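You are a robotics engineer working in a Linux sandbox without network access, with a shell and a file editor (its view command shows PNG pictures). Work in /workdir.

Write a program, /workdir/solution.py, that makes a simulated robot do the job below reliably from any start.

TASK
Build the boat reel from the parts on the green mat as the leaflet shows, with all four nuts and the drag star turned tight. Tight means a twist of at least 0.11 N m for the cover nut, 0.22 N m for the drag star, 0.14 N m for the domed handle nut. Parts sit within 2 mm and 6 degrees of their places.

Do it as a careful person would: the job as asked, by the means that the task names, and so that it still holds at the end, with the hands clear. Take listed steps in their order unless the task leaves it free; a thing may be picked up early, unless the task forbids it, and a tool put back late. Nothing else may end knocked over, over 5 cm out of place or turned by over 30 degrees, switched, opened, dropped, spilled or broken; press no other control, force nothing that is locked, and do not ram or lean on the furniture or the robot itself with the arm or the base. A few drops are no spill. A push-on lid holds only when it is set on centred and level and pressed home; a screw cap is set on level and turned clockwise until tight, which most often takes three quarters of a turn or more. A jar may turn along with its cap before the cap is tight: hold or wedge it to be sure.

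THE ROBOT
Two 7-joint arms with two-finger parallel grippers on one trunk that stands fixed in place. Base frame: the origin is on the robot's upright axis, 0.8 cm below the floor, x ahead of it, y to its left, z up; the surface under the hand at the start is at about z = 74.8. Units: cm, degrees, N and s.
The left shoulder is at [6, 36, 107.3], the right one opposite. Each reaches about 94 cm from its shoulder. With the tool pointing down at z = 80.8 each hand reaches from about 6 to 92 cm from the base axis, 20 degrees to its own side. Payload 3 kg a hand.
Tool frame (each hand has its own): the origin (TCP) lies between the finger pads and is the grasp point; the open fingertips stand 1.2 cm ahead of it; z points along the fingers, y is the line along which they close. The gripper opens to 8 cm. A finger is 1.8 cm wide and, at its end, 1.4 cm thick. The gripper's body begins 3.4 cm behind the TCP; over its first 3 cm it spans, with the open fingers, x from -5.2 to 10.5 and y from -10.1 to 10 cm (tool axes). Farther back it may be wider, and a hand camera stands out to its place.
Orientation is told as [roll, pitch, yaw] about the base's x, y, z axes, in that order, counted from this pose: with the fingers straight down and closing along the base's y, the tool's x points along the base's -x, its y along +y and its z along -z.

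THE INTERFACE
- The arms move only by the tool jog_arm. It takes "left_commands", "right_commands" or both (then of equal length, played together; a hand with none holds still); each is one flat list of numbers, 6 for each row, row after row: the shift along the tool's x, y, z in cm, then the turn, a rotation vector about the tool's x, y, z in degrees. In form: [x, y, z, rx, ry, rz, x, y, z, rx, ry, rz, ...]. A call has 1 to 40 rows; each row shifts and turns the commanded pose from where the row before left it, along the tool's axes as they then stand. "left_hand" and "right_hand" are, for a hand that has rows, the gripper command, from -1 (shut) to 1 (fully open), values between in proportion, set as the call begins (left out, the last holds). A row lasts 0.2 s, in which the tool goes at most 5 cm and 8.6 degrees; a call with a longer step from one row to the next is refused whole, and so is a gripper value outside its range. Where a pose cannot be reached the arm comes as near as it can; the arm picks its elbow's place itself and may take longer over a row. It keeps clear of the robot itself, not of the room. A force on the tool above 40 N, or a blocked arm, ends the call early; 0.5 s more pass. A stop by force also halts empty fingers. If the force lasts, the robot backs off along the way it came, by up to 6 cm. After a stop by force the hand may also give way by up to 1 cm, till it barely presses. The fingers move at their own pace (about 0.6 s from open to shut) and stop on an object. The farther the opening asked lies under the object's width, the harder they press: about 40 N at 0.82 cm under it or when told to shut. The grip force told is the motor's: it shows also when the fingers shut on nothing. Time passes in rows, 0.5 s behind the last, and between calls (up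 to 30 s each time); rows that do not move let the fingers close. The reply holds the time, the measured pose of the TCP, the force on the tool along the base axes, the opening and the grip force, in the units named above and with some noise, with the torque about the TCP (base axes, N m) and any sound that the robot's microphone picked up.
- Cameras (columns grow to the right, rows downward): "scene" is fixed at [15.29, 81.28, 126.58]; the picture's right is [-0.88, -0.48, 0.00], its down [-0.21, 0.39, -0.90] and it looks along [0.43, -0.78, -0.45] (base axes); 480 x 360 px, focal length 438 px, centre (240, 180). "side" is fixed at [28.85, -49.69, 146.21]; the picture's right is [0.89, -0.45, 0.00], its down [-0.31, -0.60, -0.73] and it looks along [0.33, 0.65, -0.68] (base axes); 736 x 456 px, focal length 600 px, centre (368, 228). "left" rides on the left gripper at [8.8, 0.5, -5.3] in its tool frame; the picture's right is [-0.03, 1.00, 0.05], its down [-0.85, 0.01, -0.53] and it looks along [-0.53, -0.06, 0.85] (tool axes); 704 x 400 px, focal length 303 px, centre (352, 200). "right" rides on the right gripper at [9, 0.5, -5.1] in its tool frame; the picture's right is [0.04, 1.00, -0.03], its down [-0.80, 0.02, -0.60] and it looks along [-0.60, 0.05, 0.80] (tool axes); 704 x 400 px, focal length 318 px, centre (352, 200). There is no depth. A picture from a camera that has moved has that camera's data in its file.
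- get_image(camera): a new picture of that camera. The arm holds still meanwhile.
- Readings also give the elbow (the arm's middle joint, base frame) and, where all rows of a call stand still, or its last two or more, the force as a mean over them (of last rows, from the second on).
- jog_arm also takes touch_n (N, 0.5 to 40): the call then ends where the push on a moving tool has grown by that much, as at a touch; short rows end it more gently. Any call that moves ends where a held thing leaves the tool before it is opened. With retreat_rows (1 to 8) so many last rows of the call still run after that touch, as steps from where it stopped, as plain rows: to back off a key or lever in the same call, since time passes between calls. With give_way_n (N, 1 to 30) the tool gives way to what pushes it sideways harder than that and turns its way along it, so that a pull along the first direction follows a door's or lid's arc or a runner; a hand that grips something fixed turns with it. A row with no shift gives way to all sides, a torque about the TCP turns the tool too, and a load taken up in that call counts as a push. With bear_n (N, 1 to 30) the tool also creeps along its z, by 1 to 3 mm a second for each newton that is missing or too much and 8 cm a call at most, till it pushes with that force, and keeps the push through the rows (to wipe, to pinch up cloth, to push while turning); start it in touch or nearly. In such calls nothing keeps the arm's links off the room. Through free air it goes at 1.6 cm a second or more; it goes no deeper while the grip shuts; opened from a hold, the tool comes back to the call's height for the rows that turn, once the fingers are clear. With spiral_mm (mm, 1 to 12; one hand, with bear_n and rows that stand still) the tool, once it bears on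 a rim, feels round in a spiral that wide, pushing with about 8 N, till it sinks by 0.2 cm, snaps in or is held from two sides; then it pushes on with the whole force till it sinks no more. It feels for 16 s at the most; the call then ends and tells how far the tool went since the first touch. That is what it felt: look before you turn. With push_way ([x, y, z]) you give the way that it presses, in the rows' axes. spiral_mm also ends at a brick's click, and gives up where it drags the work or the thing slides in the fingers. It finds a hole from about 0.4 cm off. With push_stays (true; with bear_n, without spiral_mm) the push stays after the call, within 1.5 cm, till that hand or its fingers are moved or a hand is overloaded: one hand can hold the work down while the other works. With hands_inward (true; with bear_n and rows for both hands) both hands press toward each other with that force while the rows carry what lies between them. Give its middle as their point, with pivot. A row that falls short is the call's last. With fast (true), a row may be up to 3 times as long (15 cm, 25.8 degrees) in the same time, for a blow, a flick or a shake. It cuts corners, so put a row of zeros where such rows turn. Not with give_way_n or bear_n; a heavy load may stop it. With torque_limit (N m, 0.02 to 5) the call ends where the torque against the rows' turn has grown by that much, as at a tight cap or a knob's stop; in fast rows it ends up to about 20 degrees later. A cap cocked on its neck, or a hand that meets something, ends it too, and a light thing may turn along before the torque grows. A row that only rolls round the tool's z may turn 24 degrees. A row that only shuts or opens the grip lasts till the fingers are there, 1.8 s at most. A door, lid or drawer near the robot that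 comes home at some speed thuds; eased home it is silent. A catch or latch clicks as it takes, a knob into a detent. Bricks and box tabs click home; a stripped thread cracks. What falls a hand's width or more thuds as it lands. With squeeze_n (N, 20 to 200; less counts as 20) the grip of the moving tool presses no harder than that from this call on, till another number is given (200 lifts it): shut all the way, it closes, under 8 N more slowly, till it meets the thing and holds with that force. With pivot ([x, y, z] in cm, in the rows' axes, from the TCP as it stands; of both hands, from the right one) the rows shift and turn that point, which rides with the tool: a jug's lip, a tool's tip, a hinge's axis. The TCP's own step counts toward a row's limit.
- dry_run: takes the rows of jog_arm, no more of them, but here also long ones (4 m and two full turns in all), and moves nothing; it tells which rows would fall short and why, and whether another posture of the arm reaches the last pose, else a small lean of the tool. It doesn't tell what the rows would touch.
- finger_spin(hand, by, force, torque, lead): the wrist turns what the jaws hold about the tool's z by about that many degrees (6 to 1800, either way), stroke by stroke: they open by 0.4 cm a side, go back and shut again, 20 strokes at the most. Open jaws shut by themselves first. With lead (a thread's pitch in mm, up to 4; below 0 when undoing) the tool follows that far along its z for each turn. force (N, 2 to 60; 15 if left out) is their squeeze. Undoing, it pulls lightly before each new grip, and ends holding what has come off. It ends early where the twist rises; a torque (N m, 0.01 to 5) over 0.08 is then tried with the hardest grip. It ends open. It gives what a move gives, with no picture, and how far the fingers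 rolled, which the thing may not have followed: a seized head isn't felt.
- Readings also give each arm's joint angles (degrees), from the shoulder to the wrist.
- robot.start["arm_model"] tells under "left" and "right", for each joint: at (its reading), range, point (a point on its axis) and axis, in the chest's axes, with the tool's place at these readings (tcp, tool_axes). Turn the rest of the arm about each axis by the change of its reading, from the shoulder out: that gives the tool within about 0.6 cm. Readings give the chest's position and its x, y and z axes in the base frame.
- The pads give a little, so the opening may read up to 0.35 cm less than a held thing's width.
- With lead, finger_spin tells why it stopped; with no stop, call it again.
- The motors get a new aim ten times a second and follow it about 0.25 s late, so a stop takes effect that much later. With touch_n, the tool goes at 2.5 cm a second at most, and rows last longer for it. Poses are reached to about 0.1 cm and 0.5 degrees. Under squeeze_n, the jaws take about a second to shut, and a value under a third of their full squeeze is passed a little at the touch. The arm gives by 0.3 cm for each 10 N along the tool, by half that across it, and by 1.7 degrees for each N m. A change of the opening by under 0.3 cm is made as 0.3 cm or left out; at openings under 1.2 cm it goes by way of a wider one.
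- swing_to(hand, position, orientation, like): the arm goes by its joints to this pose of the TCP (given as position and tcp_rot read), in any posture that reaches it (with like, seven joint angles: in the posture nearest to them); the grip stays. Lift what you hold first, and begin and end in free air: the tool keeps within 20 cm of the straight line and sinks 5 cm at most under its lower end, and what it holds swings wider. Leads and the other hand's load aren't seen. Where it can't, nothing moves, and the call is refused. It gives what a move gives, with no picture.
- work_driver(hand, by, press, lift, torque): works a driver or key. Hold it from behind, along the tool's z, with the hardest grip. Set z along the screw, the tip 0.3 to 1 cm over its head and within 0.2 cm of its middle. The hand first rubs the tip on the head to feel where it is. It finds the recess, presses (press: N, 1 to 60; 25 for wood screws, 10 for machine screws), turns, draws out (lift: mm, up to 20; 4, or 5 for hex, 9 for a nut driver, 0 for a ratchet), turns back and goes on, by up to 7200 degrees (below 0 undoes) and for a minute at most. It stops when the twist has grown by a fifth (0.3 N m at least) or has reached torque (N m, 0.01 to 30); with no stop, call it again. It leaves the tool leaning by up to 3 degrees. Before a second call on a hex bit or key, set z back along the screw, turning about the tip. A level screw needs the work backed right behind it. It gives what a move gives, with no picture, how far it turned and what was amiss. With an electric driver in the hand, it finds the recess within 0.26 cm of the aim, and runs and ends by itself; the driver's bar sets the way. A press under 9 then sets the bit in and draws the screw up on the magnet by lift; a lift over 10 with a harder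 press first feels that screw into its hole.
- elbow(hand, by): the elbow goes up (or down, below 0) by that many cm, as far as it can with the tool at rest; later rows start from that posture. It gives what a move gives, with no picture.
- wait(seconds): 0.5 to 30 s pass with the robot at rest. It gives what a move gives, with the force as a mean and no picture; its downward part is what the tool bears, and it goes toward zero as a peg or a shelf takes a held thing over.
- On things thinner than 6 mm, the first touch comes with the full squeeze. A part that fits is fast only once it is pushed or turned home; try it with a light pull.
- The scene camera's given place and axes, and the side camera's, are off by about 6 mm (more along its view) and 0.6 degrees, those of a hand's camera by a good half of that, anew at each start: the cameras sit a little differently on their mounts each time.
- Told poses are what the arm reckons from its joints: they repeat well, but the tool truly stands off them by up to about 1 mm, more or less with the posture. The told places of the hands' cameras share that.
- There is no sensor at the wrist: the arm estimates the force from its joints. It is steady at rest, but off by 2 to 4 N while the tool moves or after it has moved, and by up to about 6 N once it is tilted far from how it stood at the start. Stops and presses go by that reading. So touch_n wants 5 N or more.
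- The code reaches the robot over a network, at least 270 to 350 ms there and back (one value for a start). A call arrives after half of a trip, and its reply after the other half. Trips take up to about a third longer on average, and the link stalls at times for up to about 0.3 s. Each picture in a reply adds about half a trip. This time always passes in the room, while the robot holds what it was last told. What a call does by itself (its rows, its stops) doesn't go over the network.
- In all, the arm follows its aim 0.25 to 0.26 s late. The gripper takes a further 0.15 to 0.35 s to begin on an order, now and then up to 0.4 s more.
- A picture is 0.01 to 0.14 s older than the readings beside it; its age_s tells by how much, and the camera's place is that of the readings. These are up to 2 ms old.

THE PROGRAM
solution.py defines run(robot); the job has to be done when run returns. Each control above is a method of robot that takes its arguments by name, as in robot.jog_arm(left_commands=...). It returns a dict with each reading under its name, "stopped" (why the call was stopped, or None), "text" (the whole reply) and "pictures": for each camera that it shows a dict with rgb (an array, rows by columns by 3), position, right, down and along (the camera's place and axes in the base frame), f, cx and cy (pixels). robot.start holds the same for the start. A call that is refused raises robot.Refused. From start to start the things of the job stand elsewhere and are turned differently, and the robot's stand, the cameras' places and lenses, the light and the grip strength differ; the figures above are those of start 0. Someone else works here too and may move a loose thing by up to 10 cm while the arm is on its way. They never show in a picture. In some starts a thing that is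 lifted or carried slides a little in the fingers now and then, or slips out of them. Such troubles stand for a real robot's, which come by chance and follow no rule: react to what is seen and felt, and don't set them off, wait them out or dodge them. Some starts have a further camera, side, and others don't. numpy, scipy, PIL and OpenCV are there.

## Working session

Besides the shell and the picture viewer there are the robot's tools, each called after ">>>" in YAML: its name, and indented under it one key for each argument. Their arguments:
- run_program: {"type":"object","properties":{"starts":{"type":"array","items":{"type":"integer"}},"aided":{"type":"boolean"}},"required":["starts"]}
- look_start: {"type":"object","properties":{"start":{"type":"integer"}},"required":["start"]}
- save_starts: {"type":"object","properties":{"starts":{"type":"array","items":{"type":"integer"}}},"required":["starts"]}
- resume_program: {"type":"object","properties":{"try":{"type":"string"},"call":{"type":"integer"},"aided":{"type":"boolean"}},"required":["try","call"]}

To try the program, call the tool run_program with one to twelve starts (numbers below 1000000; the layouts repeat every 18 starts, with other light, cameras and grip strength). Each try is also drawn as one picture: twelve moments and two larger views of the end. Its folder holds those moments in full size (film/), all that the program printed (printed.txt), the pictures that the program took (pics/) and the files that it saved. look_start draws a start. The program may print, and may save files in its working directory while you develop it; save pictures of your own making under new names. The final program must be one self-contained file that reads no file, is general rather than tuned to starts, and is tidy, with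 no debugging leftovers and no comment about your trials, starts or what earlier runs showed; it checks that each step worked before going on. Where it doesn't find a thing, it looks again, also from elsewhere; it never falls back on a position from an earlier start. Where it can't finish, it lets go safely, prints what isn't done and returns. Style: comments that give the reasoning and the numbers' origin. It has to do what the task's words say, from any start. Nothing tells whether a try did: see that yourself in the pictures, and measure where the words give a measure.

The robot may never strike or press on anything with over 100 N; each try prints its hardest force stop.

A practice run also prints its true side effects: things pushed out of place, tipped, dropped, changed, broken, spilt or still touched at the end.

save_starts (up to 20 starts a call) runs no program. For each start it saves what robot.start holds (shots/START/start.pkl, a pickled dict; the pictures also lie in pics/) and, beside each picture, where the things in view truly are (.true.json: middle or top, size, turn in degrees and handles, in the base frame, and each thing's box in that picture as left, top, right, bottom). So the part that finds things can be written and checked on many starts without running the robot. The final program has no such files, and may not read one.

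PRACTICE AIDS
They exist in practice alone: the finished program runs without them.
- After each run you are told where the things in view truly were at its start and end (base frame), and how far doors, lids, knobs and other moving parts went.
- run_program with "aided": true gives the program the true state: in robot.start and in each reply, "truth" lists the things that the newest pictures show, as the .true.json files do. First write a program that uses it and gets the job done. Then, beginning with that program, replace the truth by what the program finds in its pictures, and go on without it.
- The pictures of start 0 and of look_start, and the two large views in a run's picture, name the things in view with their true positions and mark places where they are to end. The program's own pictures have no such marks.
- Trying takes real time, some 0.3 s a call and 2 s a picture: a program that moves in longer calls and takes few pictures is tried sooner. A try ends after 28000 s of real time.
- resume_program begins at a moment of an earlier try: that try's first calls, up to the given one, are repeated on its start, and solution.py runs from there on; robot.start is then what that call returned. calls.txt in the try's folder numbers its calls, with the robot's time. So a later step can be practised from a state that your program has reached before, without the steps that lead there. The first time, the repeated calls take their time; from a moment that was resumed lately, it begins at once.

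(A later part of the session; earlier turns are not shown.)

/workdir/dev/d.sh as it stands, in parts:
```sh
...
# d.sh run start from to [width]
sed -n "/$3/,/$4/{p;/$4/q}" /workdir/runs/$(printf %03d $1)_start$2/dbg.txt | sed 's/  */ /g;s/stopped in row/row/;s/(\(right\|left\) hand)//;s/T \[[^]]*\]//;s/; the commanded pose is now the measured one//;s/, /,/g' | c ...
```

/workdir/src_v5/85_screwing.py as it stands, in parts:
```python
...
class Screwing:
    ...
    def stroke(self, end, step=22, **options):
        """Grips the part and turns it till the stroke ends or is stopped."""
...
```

```bash
cd /workdir; cat src/85_screwing.py; cat src/90_run.py
```

```text
# ---------------------------------------------------------------- screwing

class Screwing:
    """Turns a part down its thread in strokes of the wrist. Angles count clockwise from where a stroke begins."""

    def __init__(self, move, frame):
        self.move, self.part, self.arm = move, move.part, move.arm
        self.grasp = self.arm.load.pose.inverse()
        # A millimetre below the touch, the arm bears on the thread's start with about 3 N.
        self.foot = Pose((self.arm.pose * self.arm.load.pose).p - 0.1 * UP, frame.pose.R @ about_z(move.yaw))
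        self.length = (self.part.thread.start - self.part.seat[2]) / self.part.thread.pitch * 360
        self.angle = self.turned = 0.0

    def arc(self, end, lead=0.0, step=22):
        """Tool poses from the present angle to another, sinking by lead for each turn."""
        # A row may turn 24 degrees if it only rolls the tool, else 8.6.
        rolls = norm(self.grasp.p[:2]) + norm(self.grasp.R[:2, 2]) < 1e-6
        poses = [self.foot * Pose((self.angle - angle) / 360 * lead * UP, about_z(-angle)) * self.grasp
                 for angle in spaced(self.angle, end, step if rolls else min(step, 8))]
        return [self.arm.aim, *self.arm.between(self.arm.aim, poses[0]), *poses[1:]]  # the fingers move in the first row

    def stroke(self, end, step=22, **options):
        """Grips the part and turns it till the stroke ends or is stopped."""
        lead, before = self.part.thread.pitch * (self.turned < self.length), self.arm.pose.R
        self.arm.follow(self.arc(end, lead, step), opening=0, **options)
        by = wrap(-azimuth((self.arm.pose.R @ before.T)[:, 0]) - 140) + 140
        self.angle, self.turned = self.angle + by, self.turned + by
        self.foot.p[2] -= lead * by / 360
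        debug('  stroke', round(by), round(self.turned), options, 'w %.2f' % self.arm.opening)  #DBG

    def takes(self):
        """Turns the part one stroke and tries it with a light pull; if it comes away, turns back with it."""
        width = self.arm.opening
        self.stroke(self.move.stroke)
        self.arm.check_load(width)
        low = self.arm.pose.p[2]
        if not self.arm.shift(0.6 * UP, 0.1, touch_n=TOUCH) and self.arm.pose.p[2] < low + 0.2:
            return True
        self.foot.p[2] += 0.6
        self.arm.follow(self.arc(0))
        return False

    def go_back(self):
        """Lets go and turns back as far as the part's shape allows."""
        grip, kind = self.move.grip, self.part.kind
        if self.arm.opening < 0.8:
            raise Lost('it is no longer between the fingers')
        # While it held the part, the hand was drawn onto the thread's axis along its closing line.
        across = self.arm.pose.R[:, 1]
        self.foot.p += 0.7 * across * (((self.arm.pose * self.grasp.inverse()).p - self.foot.p) @ across)
        self.arm.load, self.grasp = None, grip.pose
        back = (self.angle + 5) % kind.period - 5 if kind.period else 0.0
        self.arm.follow(self.arc(back), opening=2 * (kind.radius + norm(grip.hold.at)) + 0.7)
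        self.angle = back

    def stalls(self, twist):
        """Whether three slow tries to turn on are all stopped by that twist; a single stop may be noise."""
        if self.angle > self.move.stroke - 30:
            self.go_back()
        end = self.angle + 30
        for _ in range(3):
            self.stroke(end, 1.5, torque_limit=twist)
            if self.arm.opening < self.move.grip.width - 0.8:  # the star stood fast, and a pad went off its arm
                break
            if self.angle > end - 3:
                return False
        return True

    def tighten(self):
        """Runs the part down till it stalls. A stop by torque swings the wrist back, which loosens
        the part a little, so a plain turn comes last."""
        end, twist = self.move.stroke, self.part.thread.torque
        while self.turned < self.length + 2000:
            self.go_back()
            if self.part.kind is STAR:  # its twist grows by 0.02 N m a degree
                self.stroke(end, torque_limit=1.2 * twist)
                if self.angle < end - 3 and self.stalls(1.1 * twist):
                    self.stroke(self.angle + (9 if self.arm.opening > self.move.grip.width - 0.8 else 2), 1.5)
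                    return
            else:  # on a round nut the pads slip at 0.15 to 0.3 N m, by the grip's strength: tight, and harmless
                self.stroke(end)
                if self.turned > self.length + 360 and self.stalls(1.1 * twist):
                    self.go_back()
                    self.stroke(min(end, 110))
                    return
        raise Hopeless('it turns on without getting tight')


def screw_on(bench, move):
    """Starts the held part on its thread and turns it tight."""
    part = move.part
    for _ in range(4):
        frame = insert(bench, move)
        screwing = Screwing(move, frame)
        if screwing.takes():
            break
    else:
        raise Failed('its thread does not take')
    part.body = part.seated(bench.frame, move.yaw)
    screwing.tighten()
    part.body = part.seated(bench.frame, move.yaw - screwing.angle)
    let_go(move)
    try:
        check_place(bench, move, frame)
    except Failed as error:
        raise Hopeless('it is fast on its thread short of its seat') from error


# ---------------------------------------------------------------- the job

AWKWARD = 16  # a plain move costs up to about 12


def set_aside(bench, part, worth=lambda move, spot: True):
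    """Moves the part to a free place on the mat; False if that cannot be done or is not worth it."""
    for spot in free_spots(bench, part):
        move = plan(bench, part, spot)
        if move and worth(move, spot):
            take(bench, move)
            if part.kind.flat and move.body.pose.tilt > 90 and move.grip.tilt == 0:
                move = pass_over(bench, move)
            put_down(bench, move)
            return True
    return False


def clear_round(bench, part):
    """Sets aside the loose part that crowds this one most; False if there is none."""
    def room(other):
        return norm((other.body.middle - part.body.middle)[:2]) - part.kind.radius - other.kind.radius - other.kind.height

    near = [other for other in bench.parts if other is not part and other.body and not other.done and room(other) < 2.5]
    return any(set_aside(bench, other) for other in sorted(near, key=room))


def set_up(bench, part):
    """Finds the part if its place is not known, and stands it on its foot if it has fallen over."""
    if part.kind is PINION and part.searches and part.body is None:  # in its place it would not show
        feel_for(bench, part)
    for _ in range(7):  # it may have to be freed and moved first, goes from its head by way of its side, and may topple again
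        if part.body is None:
            search_for(bench, part)
        off_its_place = norm((bench.frame.local(part.body.pose.p) - part.seat)[:2]) > 0.5
        if part.kind in bench.fallen and part.kind.falls and off_its_place and part.body is not part.inspected:
            inspect(bench, part, place_under(bench, part.body))
        if part.body is None:
            continue
        if part.body.shape is part.kind.shape:
            return
        if not (set_aside(bench, part) or clear_round(bench, part)):
            break
    part.out_of_reach()
    raise Failed('it cannot be set on its foot')


def make_room(bench, part):
    """Sets the part up, takes off what lies on it, and moves it if it stands where it will be hard to take."""
    set_up(bench, part)
    if part.done:
        return
    upper = in_the_way(bench, part)
    if upper:
        set_aside(bench, upper)
    cost = cost_ahead(bench, part, part.body)

    def easier(move, spot):
        moved = Body(part.kind.shape, Pose(spot, bench.frame.pose.R @ about_z(move.yaw)), part.body.scale)
        return max(move.cost, cost_ahead(bench, part, moved)) + 4 < cost

    if cost > AWKWARD and not set_aside(bench, part, easier) and cost == np.inf and clear_round(bench, part):
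        set_aside(bench, part)


def mount(bench, part):
    debug('checkpoint', bench, bench.parts.index(part))  #DBG
    make_room(bench, part)
    if part.done:  # it had slipped from the fingers right into its place
        return
    move = plan(bench, part)
    if move is None:
        part.out_of_reach()
        raise Failed('no hand can get at it')
    take(bench, move)
    (screw_on if part.thread else place)(bench, move)
    part.done = True


def note_loss(bench):
    """Forgets where the part of the move under way is."""
    part = bench.move.part
    if bench.move.gripped:
        bench.fallen.add(part.kind)
    else:
        bench.misses.append(part.body.middle)
    part.last_seen, part.body = (part.body or bench.move.arm).pose.p, None


def tidy_up(bench):
    """After a step that failed: puts down what is held, and lifts the hand clear."""
    move = bench.move
    if move and move.arm.load:
        put_down(bench, move)
    elif move and move.arm is bench.active:
        move.arm.grip(max(move.arm.opening, move.grip.width + LEAVE))
        move.arm.shift(4 * UP, 1.0)
    bench.move = None


def persist(bench, step, *arguments, tries=6):
    """Tries a step several times."""
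    for left in reversed(range(tries)):
        try:
            tidy_up(bench)
            step(bench, *arguments)
            bench.move = None
            return
        except (Failed, bench.robot.Refused, ValueError) as error:  # the last comes from a fit with nothing in view
            debug('FAILED', error if isinstance(error, Failed) else traceback.format_exc())  #DBG
            if isinstance(error, Lost):
                note_loss(bench)
            if isinstance(error, Hopeless) or not left:
                raise Failed(error) from error


def withdraw(bench):
    """Leaves the hands empty and clear of the work."""
    arm = bench.active
    with contextlib.suppress(Failed):
        persist(bench, tidy_up, tries=2)
    if arm.load:  # no better place was found: lower it where it is
        arm.shift((bench.level - arm.pose.p[2]) * UP, 0.4, touch_n=TOUCH)
        let_go(bench.move)
    with contextlib.suppress(Failed):
        persist(bench, Bench.park, arm, tries=2)


def run(robot):
    bench = Bench(robot)
    debug('bench', bench)  #DBG
    try:
        persist(bench, Bench.locate_frame, tries=2)
        persist(bench, take_stock, tries=2)
        for part in bench.parts:  # while the frame is bare, the hand gets nearest to it
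            if part.body:
                with contextlib.suppress(Failed):  # it is tried again when the part's turn comes
                    persist(bench, make_room, part, tries=3)
        for part in bench.parts:
            persist(bench, mount, part)
        print('The reel is built.')
    except Failed as error:
        print(f'Stopped: {error}. Not done:', ', '.join(part.kind.name for part in bench.parts if not part.done))
    if bench.active:
        withdraw(bench)
```

```bash
cd /workdir/dev; grep -n "CHECKPOINT" ../runs/042_start140/dbg.txt | tail -3; grep -n "^MOVE" ../runs/042_start140/dbg.txt | tail -2;  awk '/^MOVE handle nut/{f=1} f' ../runs/042_start140/dbg.txt | sed 's/  */ /g;s/stopped in row/row/;s/(\(right\|left\) hand)//;s/; the commanded pose is now the measured one//;s/, /,/g' | cut -c1-220 | head -90
```

```text
615:CHECKPOINT 13 505 2176s cpu 228s 330MB
674:CHECKPOINT 14 549 2623s cpu 244s 330MB
706:CHECKPOINT 15 575 2728s cpu 246s 330MB
675:MOVE handle ('right', 'cost 6.7 tilt 6 rake 0.0 yaw 90 stroke 0')
707:MOVE handle nut ('left', 'cost 4.5 tilt 0 rake 0.0 yaw 47 stroke 260')
MOVE handle nut ('left','cost 4.5 tilt 0 rake 0.0 yaw 47 stroke 260')
 [576] r [40.51,-60.16,108.37] [0.2,0.3,-35.0] F [0.6,1.5,0.4] T [-0.14,0.1,-0.01] w 2.36 0.0 
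 [578] l [40.61,-12.7,84.74] [0.2,-0.2,10.2] F [0.2,1.3,1.9] T [-0.34,0.03,0.15] w 2.38 0.0 
 [580] l {'left_hand': -0.2} [40.62,-12.67,84.74] [0.2,-0.2,10.2] F [0.6,1.4,0.5] T [-0.34,-0.01,0.06] w 3.18 0.1 
 sighted 145 handle nut 0.86 [ 40.58 -12.74 74.58] t0 
 [582] l {'touch_n': 6} [40.63,-12.67,78.5] [0.2,0.4,10.1] F [0.3,0.3,0.8] T [-0.35,-0.08,0.08] w 3.18 0.0 
 sighted 146 handle nut 0.79 [ 40.59 -12.73 74.55] t0 
 [584] l {'touch_n': 6} [40.6,-12.77,76.0] [-0.3,-0.2,10.1] F [1.5,-0.3,2.2] T [-0.23,0.28,0.07] w 3.18 0.0 
 sighted 147 handle nut 0.77 [ 40.61 -12.73 74.52] t0 
 [586] l {'left_hand': -1.0} [40.6,-12.77,76.0] [-0.3,-0.2,10.1] F [1.5,-0.3,2.3] T [-0.24,0.27,0.07] w 1.76 26.8 
 gripped 148 handle nut 0.68 w -0.12 load [-0.04 -0. 0.04] 
 [588] l [40.53,-12.74,78.52] [-0.2,-0.1,10.1] F [0.5,-1.0,-1.4] T [-0.28,-0.02,-0.23] w 1.76 26.6 
 [589] l [56.93,5.2,95.24] [0.0,-0.4,55.9] F [-0.9,0.4,-0.5] T [-0.33,-0.18,-0.17] w 1.76 27.0 
 held 149 handle nut 0.69 
 [591] l {'touch_n': 8} [56.9,5.2,91.82] [0.1,-0.4,55.4] F [0.0,0.2,1.3] T [-0.33,0.02,0.18] w 1.76 27.3 
 held 150 handle nut 0.76 
 frame [-0.02 0.01 0.13] 0.02
 [593] l [56.96,5.16,91.17] [0.0,0.3,55.4] F [-0.6,0.0,2.5] T [-0.22,-0.05,0.13] w 1.76 27.4 
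 [594] l {'touch_n': 6} [56.92,5.22,90.33] [0.0,0.3,55.4] F [-0.8,0.6,2.1] T [-0.13,-0.04,0.2] w 1.76 26.9 row 8 : TOUCH
 felt handle nut 0 [-0.01 0.03 14.61] to 14.50 w 1.76
 [595] l {'left_hand': -1.0} [56.98,5.23,90.26] [-0.2,0.0,155.7] F [0.3,0.9,3.8] T [-0.19,0.04,0.03] w 1.76 26.9 
 stroke 260 260 {} w 1.76
 [596] l {'touch_n': 6} [56.98,5.23,90.26] [-0.2,0.0,155.9] F [0.0,0.7,0.9] T [-0.16,0.07,0.03] w 1.76 26.7 row 5 : TOUCH
 [597] l {'left_hand': -0.33} [56.98,5.24,90.13] [0.1,-0.1,55.6] F [2.3,0.4,0.5] T [-0.22,0.17,-0.02] w 2.68 0.0 
 [598] l {'left_hand': -1.0} [56.91,5.26,90.07] [-0.2,0.0,155.2] F [0.4,-0.2,1.0] T [-0.09,0.18,0.08] w 1.78 27.4 
 stroke 260 520 {} w 1.78
 [599] l {'left_hand': -0.33} [57.01,5.19,90.09] [0.1,0.0,55.8] F [0.3,-0.7,0.2] T [-0.13,0.04,-0.12] w 2.68 0.0 
 [600] l {'left_hand': -1.0} [56.96,5.24,90.02] [-0.3,0.0,155.0] F [0.2,-0.7,1.5] T [-0.09,-0.03,-0.03] w 1.8 27.2 
 stroke 261 781 {} w 1.80
 [601] l {'left_hand': -0.33} [57.0,5.21,90.02] [0.0,0.0,55.6] F [0.8,-0.1,0.7] T [-0.26,0.12,-0.06] w 2.72 0.1 
 [602] l {'left_hand': -1.0} [56.92,5.24,89.92] [-0.2,0.0,155.2] F [0.6,0.9,0.6] T [-0.34,0.12,0.07] w 1.8 26.9 
 stroke 260 1041 {} w 1.80
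 [603] l {'left_hand': -0.33} [56.99,5.21,90.02] [0.0,-0.1,55.7] F [1.6,0.8,-0.2] T [-0.37,0.13,-0.1] w 2.68 0.0 
 [604] l {'left_hand': -1.0} [56.99,5.23,89.92] [-0.1,0.0,155.3] F [-0.4,1.7,0.5] T [-0.24,-0.05,0.05] w 1.76 27.3 
 stroke 260 1302 {} w 1.76
 [605] l {'left_hand': -0.33} [56.96,5.2,89.9] [0.4,-0.1,55.5] F [1.6,-1.0,-0.2] T [-0.13,0.2,0.04] w 2.68 0.0 
 [606] l {'left_hand': -1.0} [56.97,5.22,89.82] [-0.4,-0.1,155.0] F [-0.5,-1.1,0.4] T [-0.06,0.07,0.05] w 1.78 27.2 
 stroke 260 1562 {} w 1.78
 [607] l {'left_hand': -0.33} [56.97,5.22,89.8] [0.2,-0.2,55.6] F [0.9,1.1,0.6] T [-0.24,0.06,0.01] w 2.68 0.1 
 [608] l {'left_hand': -1.0} [56.93,5.27,89.75] [-0.2,0.0,154.8] F [0.7,-0.5,1.6] T [-0.06,0.04,0.05] w 1.8 26.7 
 stroke 261 1823 {} w 1.80
 [609] l {'left_hand': -0.33} [57.01,5.25,89.82] [0.0,0.0,55.8] F [0.4,0.5,0.0] T [-0.24,0.05,0.04] w 2.7 0.1 
 [610] l {'left_hand': -1.0} [56.9,5.27,89.76] [0.0,0.0,155.3] F [-0.2,0.7,0.6] T [-0.23,0.05,0.02] w 1.78 26.9 
 stroke 260 2083 {} w 1.78
 [611] l {'left_hand': -0.33} [56.93,5.27,89.74] [-0.1,0.1,55.8] F [0.3,0.3,-0.3] T [-0.31,-0.06,-0.11] w 2.68 0.0 
 [612] l {'left_hand': -1.0} [56.96,5.25,89.69] [-0.2,0.0,155.1] F [0.4,1.1,-0.4] T [-0.33,0.12,-0.12] w 1.78 27.2 
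 stroke 261 2344 {} w 1.78
 [613] l {'left_hand': -0.33} [56.98,5.23,89.66] [0.0,-0.2,55.6] F [1.4,0.6,-0.7] T [-0.11,0.1,-0.04] w 2.68 0.1 
 [614] l {'left_hand': -1.0} [56.95,5.26,89.73] [-0.2,0.1,155.5] F [1.5,-0.8,0.7] T [-0.19,0.18,0.07] w 1.8 27.0 
 stroke 260 2604 {} w 1.80
 [615] l {'left_hand': -0.33} [56.99,5.22,89.71] [-0.1,-0.2,55.6] F [-0.1,0.7,1.4] T [-0.31,-0.07,-0.08] w 2.68 0.1 
 [616] l {'left_hand': -1.0} [56.96,5.25,89.72] [-0.2,0.1,155.4] F [0.1,-0.1,0.5] T [-0.35,0.07,-0.03] w 1.8 26.6 
 stroke 260 2864 {} w 1.80
 [617] l {'left_hand': -0.33} [57.01,5.28,89.7] [0.1,-0.2,55.8] F [0.6,0.3,0.4] T [-0.26,-0.02,-0.01] w 2.68 0.0 
 [618] l {'torque_limit': 0.15,'left_hand': -1.0} [56.98,5.27,89.67] [0.0,-0.2,25.5] F [2.4,-0.7,-0.8] T [-0.13,0.23,0.12] w 1.78 27.2 
 stroke 30 2895 {'torque_limit': 0.15400000000000003} w 1.78
 [619] l {'left_hand': -0.33} [56.98,5.18,89.66] [0.0,-0.1,55.6] F [2.3,0.0,0.6] T [-0.18,0.37,-0.16] w 2.68 0.1 
 [620] l {'left_hand': -1.0} [56.98,5.24,89.73] [-0.1,0.0,155.2] F [-2.0,0.5,2.7] T [-0.28,-0.11,0.07] w 1.8 27.1 
 stroke 260 3155 {} w 1.80
 [621] l {'left_hand': -0.33} [57.01,5.22,89.69] [0.1,-0.2,55.5] F [0.7,-0.4,-0.5] T [-0.25,0.09,0.07] w 2.68 0.1 
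 [622] l {'torque_limit': 0.15,'left_hand': -1.0} [56.95,5.24,89.66] [0.0,-0.2,42.8] F [0.8,0.2,-0.5] T [-0.08,0.15,-0.07] w 1.78 27.3 row 12 : the torque grew by the amount asked
 stroke 13 3168 {'torque_limit': 0.15400000000000003} w 1.78
 [623] l {'torque_limit': 0.15,'left_hand': -1.0} [56.96,5.26,89.66] [0.0,-0.1,26.1] F [-0.3,0.0,0.5] T [-0.29,0.24,0.12] w 1.76 27.3 
 stroke 17 3185 {'torque_limit': 0.15400000000000003} w 1.76
 [624] l {'left_hand': -0.33} [56.96,5.26,89.64] [0.0,-0.1,56.0] F [0.8,0.9,0.9] T [-0.31,-0.06,-0.11] w 2.68 0.1 
 [625] l {'left_hand': -1.0} [56.92,5.26,89.72] [0.0,0.1,155.9] F [2.4,1.1,1.2] T [-0.29,0.14,0.19] w 1.8 26.7 
 stroke 260 3445 {} w 1.80
 [626] l {'left_hand': -0.33} [56.97,5.23,89.67] [-0.1,0.2,56.1] F [0.0,-0.4,0.2] T [-0.14,0.0,0.05] w 2.68 0.0 
 [627] l {'torque_limit': 0.15,'left_hand': -1.0} [56.97,5.26,89.67] [0.0,0.2,25.9] F [2.5,-1.3,-0.9] T [-0.21,0.19,0.09] w 1.76 27.2 
 stroke 30 3475 {'torque_limit': 0.15400000000000003} w 1.76
 [628] l {'left_hand': -0.33} [56.97,5.24,89.67] [0.0,0.2,55.9] F [-0.6,1.7,1.2] T [-0.36,-0.12,-0.08] w 2.68 0.0 
 [629] l {'left_hand': -1.0} [56.95,5.24,89.7] [0.2,-0.1,155.8] F [-0.4,-0.2,1.2] T [-0.23,0.09,-0.04] w 1.8 26.9 
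 stroke 260 3735 {} w 1.80
 [630] l {'left_hand': -0.33} [56.93,5.22,89.7] [0.0,0.2,55.9] F [2.7,-1.8,0.1] T [0.07,0.3,0.1] w 2.68 0.3 
 [631] l {'torque_limit': 0.15,'left_hand': -1.0} [56.93,5.23,89.69] [0.0,0.2,36.9] F [0.1,1.2,1.0] T [-0.15,-0.04,0.03] w 1.78 26.6 row 16 : the torque grew by the amount asked
 stroke 19 3754 {'torque_limit': 0.15400000000000003} w 1.78
 [632] l {'torque_limit': 0.15,'left_hand': -1.0} [56.92,5.22,89.69] [0.0,0.2,33.0] F [2.0,-0.1,0.8] T [-0.01,0.11,0.0] w 1.76 27.4 row 6 : the torque grew by the amount asked
 stroke 4 3758 {'torque_limit': 0.15400000000000003} w 1.76
 [633] l {'torque_limit': 0.15,'left_hand': -1.0} [56.95,5.24,89.69] [0.0,0.2,25.9] F [-0.8,1.1,2.5] T [-0.22,0.11,0.1] w 1.76 27.1 
 stroke 7 3765 {'torque_limit': 0.15400000000000003} w 1.76
 [634] l {'left_hand': -0.33} [56.98,5.27,89.7] [-0.1,0.2,55.9] F [0.4,-0.5,-0.3] T [-0.18,-0.18,0.01] w 2.68 0.0 
 [635] l {'left_hand': -1.0} [56.92,5.25,89.71] [0.1,-0.1,155.6] F [2.3,-0.2,0.0] T [-0.29,0.12,0.0] w 1.78 26.6 
 stroke 260 4025 {} w 1.78
 [636] l {'left_hand': -0.33} [56.94,5.28,89.71] [-0.1,0.1,55.9] F [1.5,0.5,-0.7] T [-0.3,0.2,-0.02] w 2.68 0.0 
 [637] l {'torque_limit': 0.15,'left_hand': -1.0} [56.95,5.24,89.71] [0.0,0.2,41.5] F [-0.6,-1.1,1.0] T [-0.22,-0.21,0.06] w 1.78 27.1 row 12 : the torque grew by the amount asked
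 stroke 14 4040 {'torque_limit': 0.15400000000000003} w 1.78
 [638] l {'torque_limit': 0.15,'left_hand': -1.0} [56.92,5.22,89.71] [0.0,0.2,38.9] F [-0.3,-0.7,1.2] T [-0.06,-0.01,0.16] w 1.78 27.4 row 5 : the torque grew by the amount asked
 stroke 3 4042 {'torque_limit': 0.15400000000000003} w 1.78
 [639] l {'torque_limit': 0.15,'left_hand': -1.0} [56.92,5.23,89.71] [0.0,0.2,25.8] F [0.5,-0.1,0.2] T [-0.26,-0.05,-0.04] w 1.76 27.7 
 stroke 13 4055 {'torque_limit': 0.15400000000000003} w 1.76
```

```bash
cd /workdir; ls runs/042_start140 | head -20; cat runs/042_start140/printed.txt | tail; tail -5 runs/042_start140/calls.txt; for r in runs/031_* runs/042_*; do awk '/^MOVE handle nut/{f=1} f' $r/dbg.txt > /tmp/a.txt; echo $r grip $(grep "hand': -1.0" /tmp/a.txt | tail -1 | sed 's/.* w //' | cut -c1-12) tests $(grep -c "stroke.*torque_limit" /tmp/a.txt) "|" $(grep "stroke.*torque_limit" /tmp/a.txt | awk '{print $2}' | tr '\n' ' '); done
```

```text
calls.txt
ck
dbg.txt
film
film.png
log.pkl
pics
printed.txt
solution.py
state.pkl
views
FAILED handle nut it turns on without getting tight
Stopped: it turns on without getting tight. Not done: handle nut
644 1861.1 s jog_arm
645 1865.7 s jog_arm
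646 1867.4 s jog_arm
647 1869.0 s jog_arm
648 1873.5 s jog_arm
runs/031_start100 grip 1.85 27.9 tests 3 | 1 1 0
runs/031_start101 grip 1.74 29.0 tests 3 | 1 2 1
runs/031_start102 grip 1.71 40.5 tests 3 | 1 0 0
runs/031_start103 grip 1.85 23.8 tests 3 | 1 9 4
runs/031_start104 grip 1.79 30.1 tests 3 | 0 1 2
runs/031_start105 grip 1.73 30.2 tests 26 | 1 3 26 2 5 0 3 3 14 2 28 5 1 1 216 216 216 216 216 118 12 2 1 18 1 3
runs/031_start106 grip 1.73 42.0 tests 3 | 1 0 0
runs/031_start107 grip 1.79 24.2 tests 13 | 30 3 28 12 1 17 21 9 2 28 10 2 3
runs/031_start108 grip 1.85 29.6 tests 3 | 1 0 2
runs/031_start109 grip 1.79 26.1 tests 29 | 1 2 28 1 1 1 9 1 1 1 4 5 216 216 217 216 216 216 21 28 2 1 14 1 1 29 1 2 4
runs/031_start110 grip tests 0 |
runs/031_start111 grip 1.8 37.2 tests 3 | 1 0 0
runs/042_start136 grip 1.83 23.7 tests 6 | 1 13 16 4 4 12
runs/042_start137 grip 1.72 34.1 tests 3 | 2 2 0
runs/042_start138 grip 1.7 29.6 tests 5 | 2 28 3 2 1
runs/042_start139 grip 1.85 21.0 tests 11 | 29 30 31 7 4 20 17 1 12 1 29
runs/042_start140 grip 1.76 27.1 tests 13 | 30 13 17 30 19 4 7 14 3 13 2 4 24
runs/042_start141 grip 1.74 25.3 tests 37 | 1 29 0 7 10 2 1 6 3 15 2 144 144 144 144 144 145 144 144 82 1 1 1 5 17 7 4 6 21 2 13 15 3 27 8 1 2
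runs/042_start142 grip 1.72 37.3 tests 5 | 4 26 1 1 0
runs/042_start148 grip 1.73 43.2 tests 3 | 1 0 1
runs/042_start149 grip 1.74 39.2 tests 25 | 13 0 1 2 0 0 1 0 0 62 30 196 216 216 215 33 8 22 68 4 1 0 1 1 2
runs/042_start150 grip 1.83 27.0 tests 3 | 4 4 1
runs/042_start152 grip tests 0 |
runs/042_start153 grip 1.7 36.0 tests 6 | 15 3 11 3 11 1
```

```bash
cd /workdir; cat src/00_head.py src/20_models.py
```

```text
"""Builds the boat reel from the parts on the green mat, in the leaflet's order.

Every part is found by fitting an edge model of it to the hand cameras' pictures. It is
measured again in the fingers, brought over its place, lowered by feel, and looked at once
it is let go. Units: cm, degrees, N.
"""
import contextlib
import copy
import functools
import itertools
import math

import cv2
import numpy as np
from scipy import ndimage, optimize
from scipy.spatial.transform import Rotation

UP = np.array([0.0, 0.0, 1.0])


class Failed(Exception):
    """A step did not work."""


class Lost(Failed):
    """A part is no longer where it was."""


class Hopeless(Failed):
    """Trying again would not help."""


# ---------------------------------------------------------------- geometry

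def norm(v):
    return np.sqrt(np.einsum('...i,...i', v, v))


def unit(v):
    return np.asarray(v, float) / np.maximum(norm(v), 1e-12)[..., None]


def turn(rotvec):
    return Rotation.from_rotvec(rotvec, degrees=True).as_matrix()


def rotvec_of(R):
    return Rotation.from_matrix(R).as_rotvec(degrees=True)


def about_z(angle):
    return turn([0, 0, angle])


def heading(angle):
    return np.array([math.cos(math.radians(angle)), math.sin(math.radians(angle)), 0.0])


def azimuth(v):
    return math.degrees(math.atan2(v[1], v[0]))


def wrap(angle, period=360.0):
    return (angle + period / 2) % period - period / 2


def swing(a, b):
    """The shortest rotation that takes direction a to direction b."""
    axis = np.cross(a, b)
    angle = math.degrees(math.atan2(norm(axis), np.dot(a, b)))
    return turn(unit(axis if norm(axis) > 1e-9 else np.cross(a, [0.6, 0.8, 0.0])) * angle)


class Pose:
    """A place p and axes R (as columns)."""

    def __init__(self, p=(0, 0, 0), R=np.eye(3)):
        self.p, self.R = np.array(p, float), np.array(R, float)

    def __call__(self, points):
        return np.asarray(points, float) @ self.R.T + self.p

    def __mul__(self, other):
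        return Pose(self(other.p), self.R @ other.R)

    def inverse(self):
        return Pose(-self.R.T @ self.p, self.R.T)

    def moved(self, shift):
        return Pose(self.p + shift, self.R)

    @property
    def yaw(self):
        return azimuth(self.R[:, 0])

    @property
    def tilt(self):
        return math.degrees(math.acos(np.clip(self.R[2, 2], -1, 1)))


def about(point, rotvec):
    """A turn about an axis through the point."""
    return Pose(point, turn(rotvec)) * Pose(point).inverse()


# ---------------------------------------------------------------- the reel's parts
# Sizes were measured from close pictures and are those of a reel whose posts stand 4.28 cm from
# its axis; the whole kit comes a few percent larger or smaller, which the fit of the frame
# tells. Each shape has its origin under its middle, z up, x toward the reel's foot.

POSTS = [heading(a)[:2] * 4.28 for a in (0, 115, -115)]
SHAFT = (-2.62, 0.0)  # the drive shaft stands opposite the foot

FRAME = Shape([
    Rod(1.49, 2.3, 2.72, 'TH', bores=[(0, 0, 1.15)]),  # the bearing's cup
    Rod(5.17, 2.25, 2.38, 'TH', bores=[(0, 0, 4.84)]), Rod(5.1, 0.5, 2.3),  # the side plate with its bright rim
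    *(Rod(0.447, 2.35, 7.6, 'Ts', post) for post in POSTS), *(Rod(0.235, 7.6, 11.5, 's', post) for post in POSTS),
    Block((4.55, -1.2, 2), (5.6, 1.2, 7.15)), Block((5.3, -3.3, 3), (6.2, 3.3, 5.65)),  # the foot
    Block((-5.94, -6.13, 0), (7.92, 6.13, 0.51), 't'), Block((6.09, -3.74, 0), (7.21, 3.74, 6.1), 't')])  # the stand
# The two flat rings come on the pegs of a wooden board; its origin lies between them.
BOARD = Shape([Block((-7.4, -3.3, 0), (7.4, 13.6, 1.1), 't'), *(Rod(0.74, 1.1, 2.3, '', (x, 0)) for x in (-3.95, 3.95))])


class Hold:
    """A way to grip a part: its width there, the fingertips' height over its foot, the grip's middle, the tool's
    yaws against the part if not all will do, and how much deeper the tips go by feel, round a thin part."""

    def __init__(self, width, tips, at=(0, 0), closing=None, sink=0.0):
        self.width, self.tips, self.at, self.closing, self.sink = width, tips, at, closing, sink


class Kind:
    """A sort of part.

    rims: (height, radii) of the circles that it is first recognised by; `mark` is their middle.
    paint: (radius, height) of a ring on its top, whose colour tells it from others.
    holds: the first is for fitting it; the others only do for moving it about the mat.
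    period: degrees after which it looks the same; None if it is round.
    falls: the tilts at which it can come to rest once it has fallen over. A ring that is alike at both
        ends has no head to stand on.
    underside: the edges that show only then, if they are not just the rims of its cylinders.
    ribs: (radius, lower and upper height) of a knurl or of teeth round its side.
    """

    def __init__(self, name, solids, rims, paint, colour, *holds, mark=(0, 0), period=None,
                 falls=(), underside=(), ribs=None):
        self.name, self.shape, self.colour, self.period, self.falls = name, Shape(solids), colour, period, falls
        self.mark, self.radii = np.array([*mark, rims[0]]), rims[1]
        self.paint = circle_edge(*mark, paint[1] + 0.01, paint[0])[:, :3]
        self.holds, self.radius, self.height = holds, self.shape.bound.r, float(self.shape.bound.z1)
        self.ribs = ribs
        self.fallen = Shape([*solids, *underside] if underside else [
            Rod(s.r, s.z0, s.z1, 'tbs' + 'h' * (s.z1 == self.height) + 'u' * (s.z0 == 0), s.at, s.bores)
            if s.z1 - s.z0 > 0.25 or s.z0 == 0 else s for s in solids])

    def striped(self):
        """The fallen shape with lines for its ribs, which tell a rough search which way it lies."""
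        radius, *ends = self.ribs
        return Shape([*self.fallen, Lines([line_edge(*(heading(angle) * (radius + 0.02) + z * UP for z in ends))
                                           for angle in range(0, 360, 24)])])

    @property
    def small(self):
        """Whether it is too small to stay leaning on another thing."""
        return self.radius < 1.2

    @property
    def waist(self):
        """The height of the middle of its widest piece."""
        return self.shape.skin[norm(self.shape.skin[:, :2]) > 0.95 * self.radius, 2].mean()

    @property
    def flat(self):
        """Whether it cannot rest on its side, but has a wrong way up."""
        return self.falls == [180]

    @property
    def spin(self):
        """How far a fit may turn it about its axis."""
        return 5.0 if self.period else 0.0

    def turns(self, step=3):
        """The turns about its axis in which it looks different."""
        return [about_z(yaw) for yaw in np.arange(0, self.period or 1, step)]


def ring(r, height, bore, show='TsH'):
    return Rod(r, 0, height, show, bores=[(0, 0, bore)])


def ratchet_teeth(z):
    return outline([heading(30 * k + a) * r for k in range(12) for r, a in ((1.53, 0), (1.3, 2.8))], z)


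def star_arms(z):
    return outline([heading(72 * k) * r + heading(72 * k + 90) * w
                    for k in range(5) for r, w in ((0.65, -0.47), (2.66, -0.235), (2.66, 0.235))], z)


def star_shape():
    arms = [Rod(w, 0.3, 1.0, '', heading(72 * k) * r) for k in range(5) for r, w in ((1.3, 0.38), (1.9, 0.3), (2.4, 0.24))]
    return [Rod(1.05, 0, 0.5), ring(0.78, 1.0, 0.515, 'H'), star_arms(1.0), *arms]


def handle_shape():
    slot = [(0.42 * math.cos(a), np.clip(0.42 * math.sin(a), -0.29, 0.29)) for a in np.arange(16) * math.pi / 8]
    shape = [Block((-1.04, -0.8, 0), (1.04, 0.8, 0.6), 't'), outline(slot, 0.6, -1), Block((-5, -0.5, 0), (5, 0.5, 0.3))]
    for end in (-1, 1):
        shape += [outline([(end * 1.0, -0.69), (end * 5.06, -0.52), (end * 5.06, 0.52), (end * 1.0, 0.69)], 0.3),
                  Rod(0.6, 0.3, 1.6, '', (end * 4.59, 0)), Rod(0.8, 1.6, 2.6, '', (end * 4.59, 0)),
                  Rod(0.98, 2.6, 2.68, 't', (end * 4.59, 0)), Rod(0.7, 2.68, 3.0, '', (end * 4.59, 0))]
    return shape


def handle_profile():
    """The bar's underside, and the outline of the two cone-shaped knobs."""
    knobs = [[(end * 4.59 + x, 0, z) for x, z in ((-0.6, 1.2), (-0.99, 2.62), (-0.7, 3), (0.7, 3), (0.99, 2.62), (0.6, 1.2))]
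             for end in (-1, 1)]
    bar = [(-5.06, -0.52), (-1, -0.69), (1, -0.69), (5.06, -0.52)]
    return [outline(bar + [(-x, -y) for x, y in bar], 0), Lines([line_edge(a, b) for k in knobs for a, b in zip(k, k[1:])])]


BEARING = Kind('bearing', [ring(1.09, 1.0, 0.5), Rod(1.0, 0.99, 1.0, 'H', bores=[(0, 0, 0.9)]),
                           Rod(0.66, 0.99, 1.0, 'T', bores=[(0, 0, 0.6)])],
               (1.0, [1.1, 0.5]), (0.78, 1.0), 'red', Hold(2.2, 0.52), falls=[90])
SPOOL = Kind('spool', [Rod(0.47, 0, 1.0), Rod(3.57, 1.02, 1.08, 't'), Rod(3.18, 1.1, 4.7, 's'), Rod(3.57, 4.7, 4.76, 't'),
                       Rod(0.71, 4.8, 4.98, 't'), Rod(0.475, 4.98, 7.02, 's'), Rod(0.4, 7.02, 7.1, 't')],
             (4.76, [3.55]), (2.5, 4.8), 'gold', Hold(0.94, 5.3), falls=[90, 142],
             underside=[Rod(0.47, 0, 1.0, 'bs'), Rod(3.57, 1.02, 1.08, 'b'), Rod(3.57, 4.7, 4.76, 'b')])
BRIDGE = Kind('bridge', [Rod(5.13, 0, 0.4, 'tH', bores=[(0, 0, 0.5)] + [(*p, 0.27) for p in POSTS]),
                         Rod(0.47, 0.4, 5.8, 'st', SHAFT), Rod(0.3, 5.8, 6.4, '', SHAFT),
                         Rod(0.24, 6.4, 7.35, 's', SHAFT)],
              (0.4, [5.13, 0.5]), (3.5, 0.4), 'steel', Hold(0.94, 4.0, SHAFT), period=360)
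RATCHET = Kind('ratchet wheel', [ring(1.28, 0.4, 0.5, 'h'), ratchet_teeth(0.4)], (0.4, [1.42]), (0.9, 0.4), 'dark',
               Hold(2.75, 0.3, sink=0.6), period=30, falls=[180], underside=[ring(1.28, 0.4, 0.5, 'u'), ratchet_teeth(0)])
PINION = Kind('pinion', [ring(0.77, 1.5, 0.49, 'tH')], (1.5, [0.77, 0.49]), (0.62, 1.5), 'steel',
              Hold(1.56, 0.7), falls=[90], underside=[ring(0.87, 1.5, 0.49, 'tbsu')], ribs=(0.87, 0, 1.5))
GEAR = Kind('drive gear', [ring(1.84, 1.0, 0.5, 'tH')], (1.0, [1.82, 0.5]), (1.2, 1.0), 'gold', Hold(3.54, 0.3))
DISC = Kind('drag disc', [ring(1.59, 0.2, 0.52, 'th')], (0.2, [1.6]), (1.1, 0.2), 'dark', Hold(3.2, 0.3, sink=0.6))
PLATE = Kind('pressure plate', [ring(1.48, 0.18, 0.5, 't'), Rod(0.71, 0.18, 0.86, 'tH', bores=[(0, 0, 0.5)])],
             (0.18, [1.48]), (1.15, 0.18), 'steel', Hold(1.42, 0.3), Hold(2.96, 0.3, sink=0.6), falls=[180])
COVER = Kind('gear cover', [Rod(5.12, 0, 2.6, 'tsh', bores=[(*SHAFT, 0.78)] + [(*p, 0.26) for p in POSTS]),
                            Rod(1.08, 2.6, 3.77, 'Ts')],
             (2.6, [5.12]), (3.6, 2.6), 'blue', Hold(2.16, 2.85), period=360)
NUT = Kind('cover nut', [ring(0.6, 0.3, 0.26, ''), Rod(0.85, 0.3, 1.2, 'tH', bores=[(0, 0, 0.26)])],
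           (1.2, [0.85, 0.26]), (0.56, 1.2), 'steel', Hold(1.66, 0.25), falls=[42, 90, 180], ribs=(0.85, 0.3, 1.2))
SLEEVE = Kind('spacer sleeve', [ring(0.745, 1.67, 0.51, 'tsbH')], (1.67, [0.745, 0.51]), (0.63, 1.67), 'steel',
              Hold(1.48, 0.5), falls=[90])
STAR = Kind('drag star', star_shape(), (1.0, [0.515]), (0.7, 1.0), 'gold',
            Hold(4.2, 0.25, (0.55, 0), (90, 270)),  # one pad on an arm's end, one between two arms
            period=72, falls=[180], underside=[ring(1.05, 0.5, 0.515, 'bu'), star_arms(0.3)])
HANDLE = Kind('handle', handle_shape(), (2.68, [0.98]), (0.5, 3.0), 'dark',
              Hold(1.6, 0.12, closing=(0, 180)), Hold(1.9, 1.7, (4.59, 0)), mark=(4.59, 0), period=180,
              falls=[85], underside=handle_profile())
CAP = Kind('handle nut', [ring(0.68, 0.3, 0.26, ''), Rod(0.98, 0.3, 1.25, 'tbs'), Rod(0.6, 1.25, 1.46)],
           (1.25, [1.0]), (0.6, 1.35), 'gold', Hold(1.94, 0.25), falls=[90, 180],
           underside=[ring(0.68, 0.3, 0.26, 'bsu'), Rod(0.76, 1.25, 1.26, 't')], ribs=(0.98, 0.3, 1.25))


# ---------------------------------------------------------------- the hand
# Cross sections (z, x0, x1, y0, y1) in the tool frame; a finger's y counts from its pad.

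TIP = 1.2  # the fingertips stand this far ahead of the TCP
FINGER_TIP = [(TIP, -0.9, 0.9, 0, 1.3), (-0.6, -0.9, 0.9, 0, 1.35)]
FINGER_NECK = [(-0.6, -1.05, 1.05, 0.7, 1.6), (-2.3, -1.05, 1.05, 1.6, 2.7), (-3.6, -1.05, 1.05, 1.2, 2.7)]
FINGER = np.vstack([tapered_box(FINGER_TIP, 0.35), tapered_box(FINGER_NECK, 0.45)])
FLANGE = [Block((-4.6, -8.5, -16), (4.6, 8.5, -10.5)), Block((-6, -6, -27), (6, 6, -16))]  # the arm's last link
HOUSING = np.vstack([
    tapered_box([(-3.4, -1.5, 1.5, -9.9, 9.9), (-4.3, -1.85, 1.85, -10.2, 10.2)], 0.45),
    tapered_box([(-4.3, -1.85, 1.85, -10.2, 10.2), (-12.6, -2.0, 2.0, -10.4, 10.4)], 0.9),
    tapered_box([(-4.3, -1.9, 1.9, -3.0, 3.0), (-9.4, -3.1, 3.1, -3.0, 3.0)], 0.7),  # it thickens toward the wrist
    tapered_box([(-4.5, -5.2, -2.0, -1.6, 1.6), (-8.2, -5.2, -2.0, -1.6, 1.6)], 0.5),  # box at the back
    tapered_box([(-4.4, 7.7, 11.4, -1.6, 1.6), (-8.0, 7.7, 11.4, -1.6, 1.6)], 0.5),  # camera
    tapered_box([(-6.5, 7.0, 9.0, -0.5, 0.5), (-9.4, 2.5, 5.0, -0.5, 0.5)], 0.5),  # its stalk
    *(solid.surface(2.5) for solid in FLANGE)])
SIGHT = spaced((7.5, 0.4, -4.4), (2.2, 0.1, -0.7), 0.5)  # the camera's line of sight toward the pads


def finger_points(opening):
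    return np.vstack([(FINGER + (0, opening / 2, 0)) * (1, side, 1) for side in (-1, 1)])


def finger_pieces(opening):
    """Corners of convex pieces that cover the two fingers."""
    return [np.array([(x, side * (opening / 2 + y), z) for z, *across in piece
                      for x in across[:2] for y in across[2:]])
            for side in (-1, 1) for piece in (FINGER_TIP, FINGER_NECK)]


def pad_seams(opening):
    """The lines where the black pads meet the light fingers, and the fingers' ends, as the hand's
    own camera sees them."""
    rows = []
    for side in (-1, 1):
        front, back = side * (opening / 2 + 0.94), side * (opening / 2 + 0.8)
        rows += [line_edge((0.87, front, 0.65), (0.87, front, -0.55), side),
                 line_edge((0.75, back, -0.62), (-0.75, back, -0.62), side),
                 line_edge((0.87, side * (opening / 2 + 0.1), 0.93), (0.87, side * (opening / 2 + 1.25), 0.93))]
    return Shape([Lines(rows)])
```

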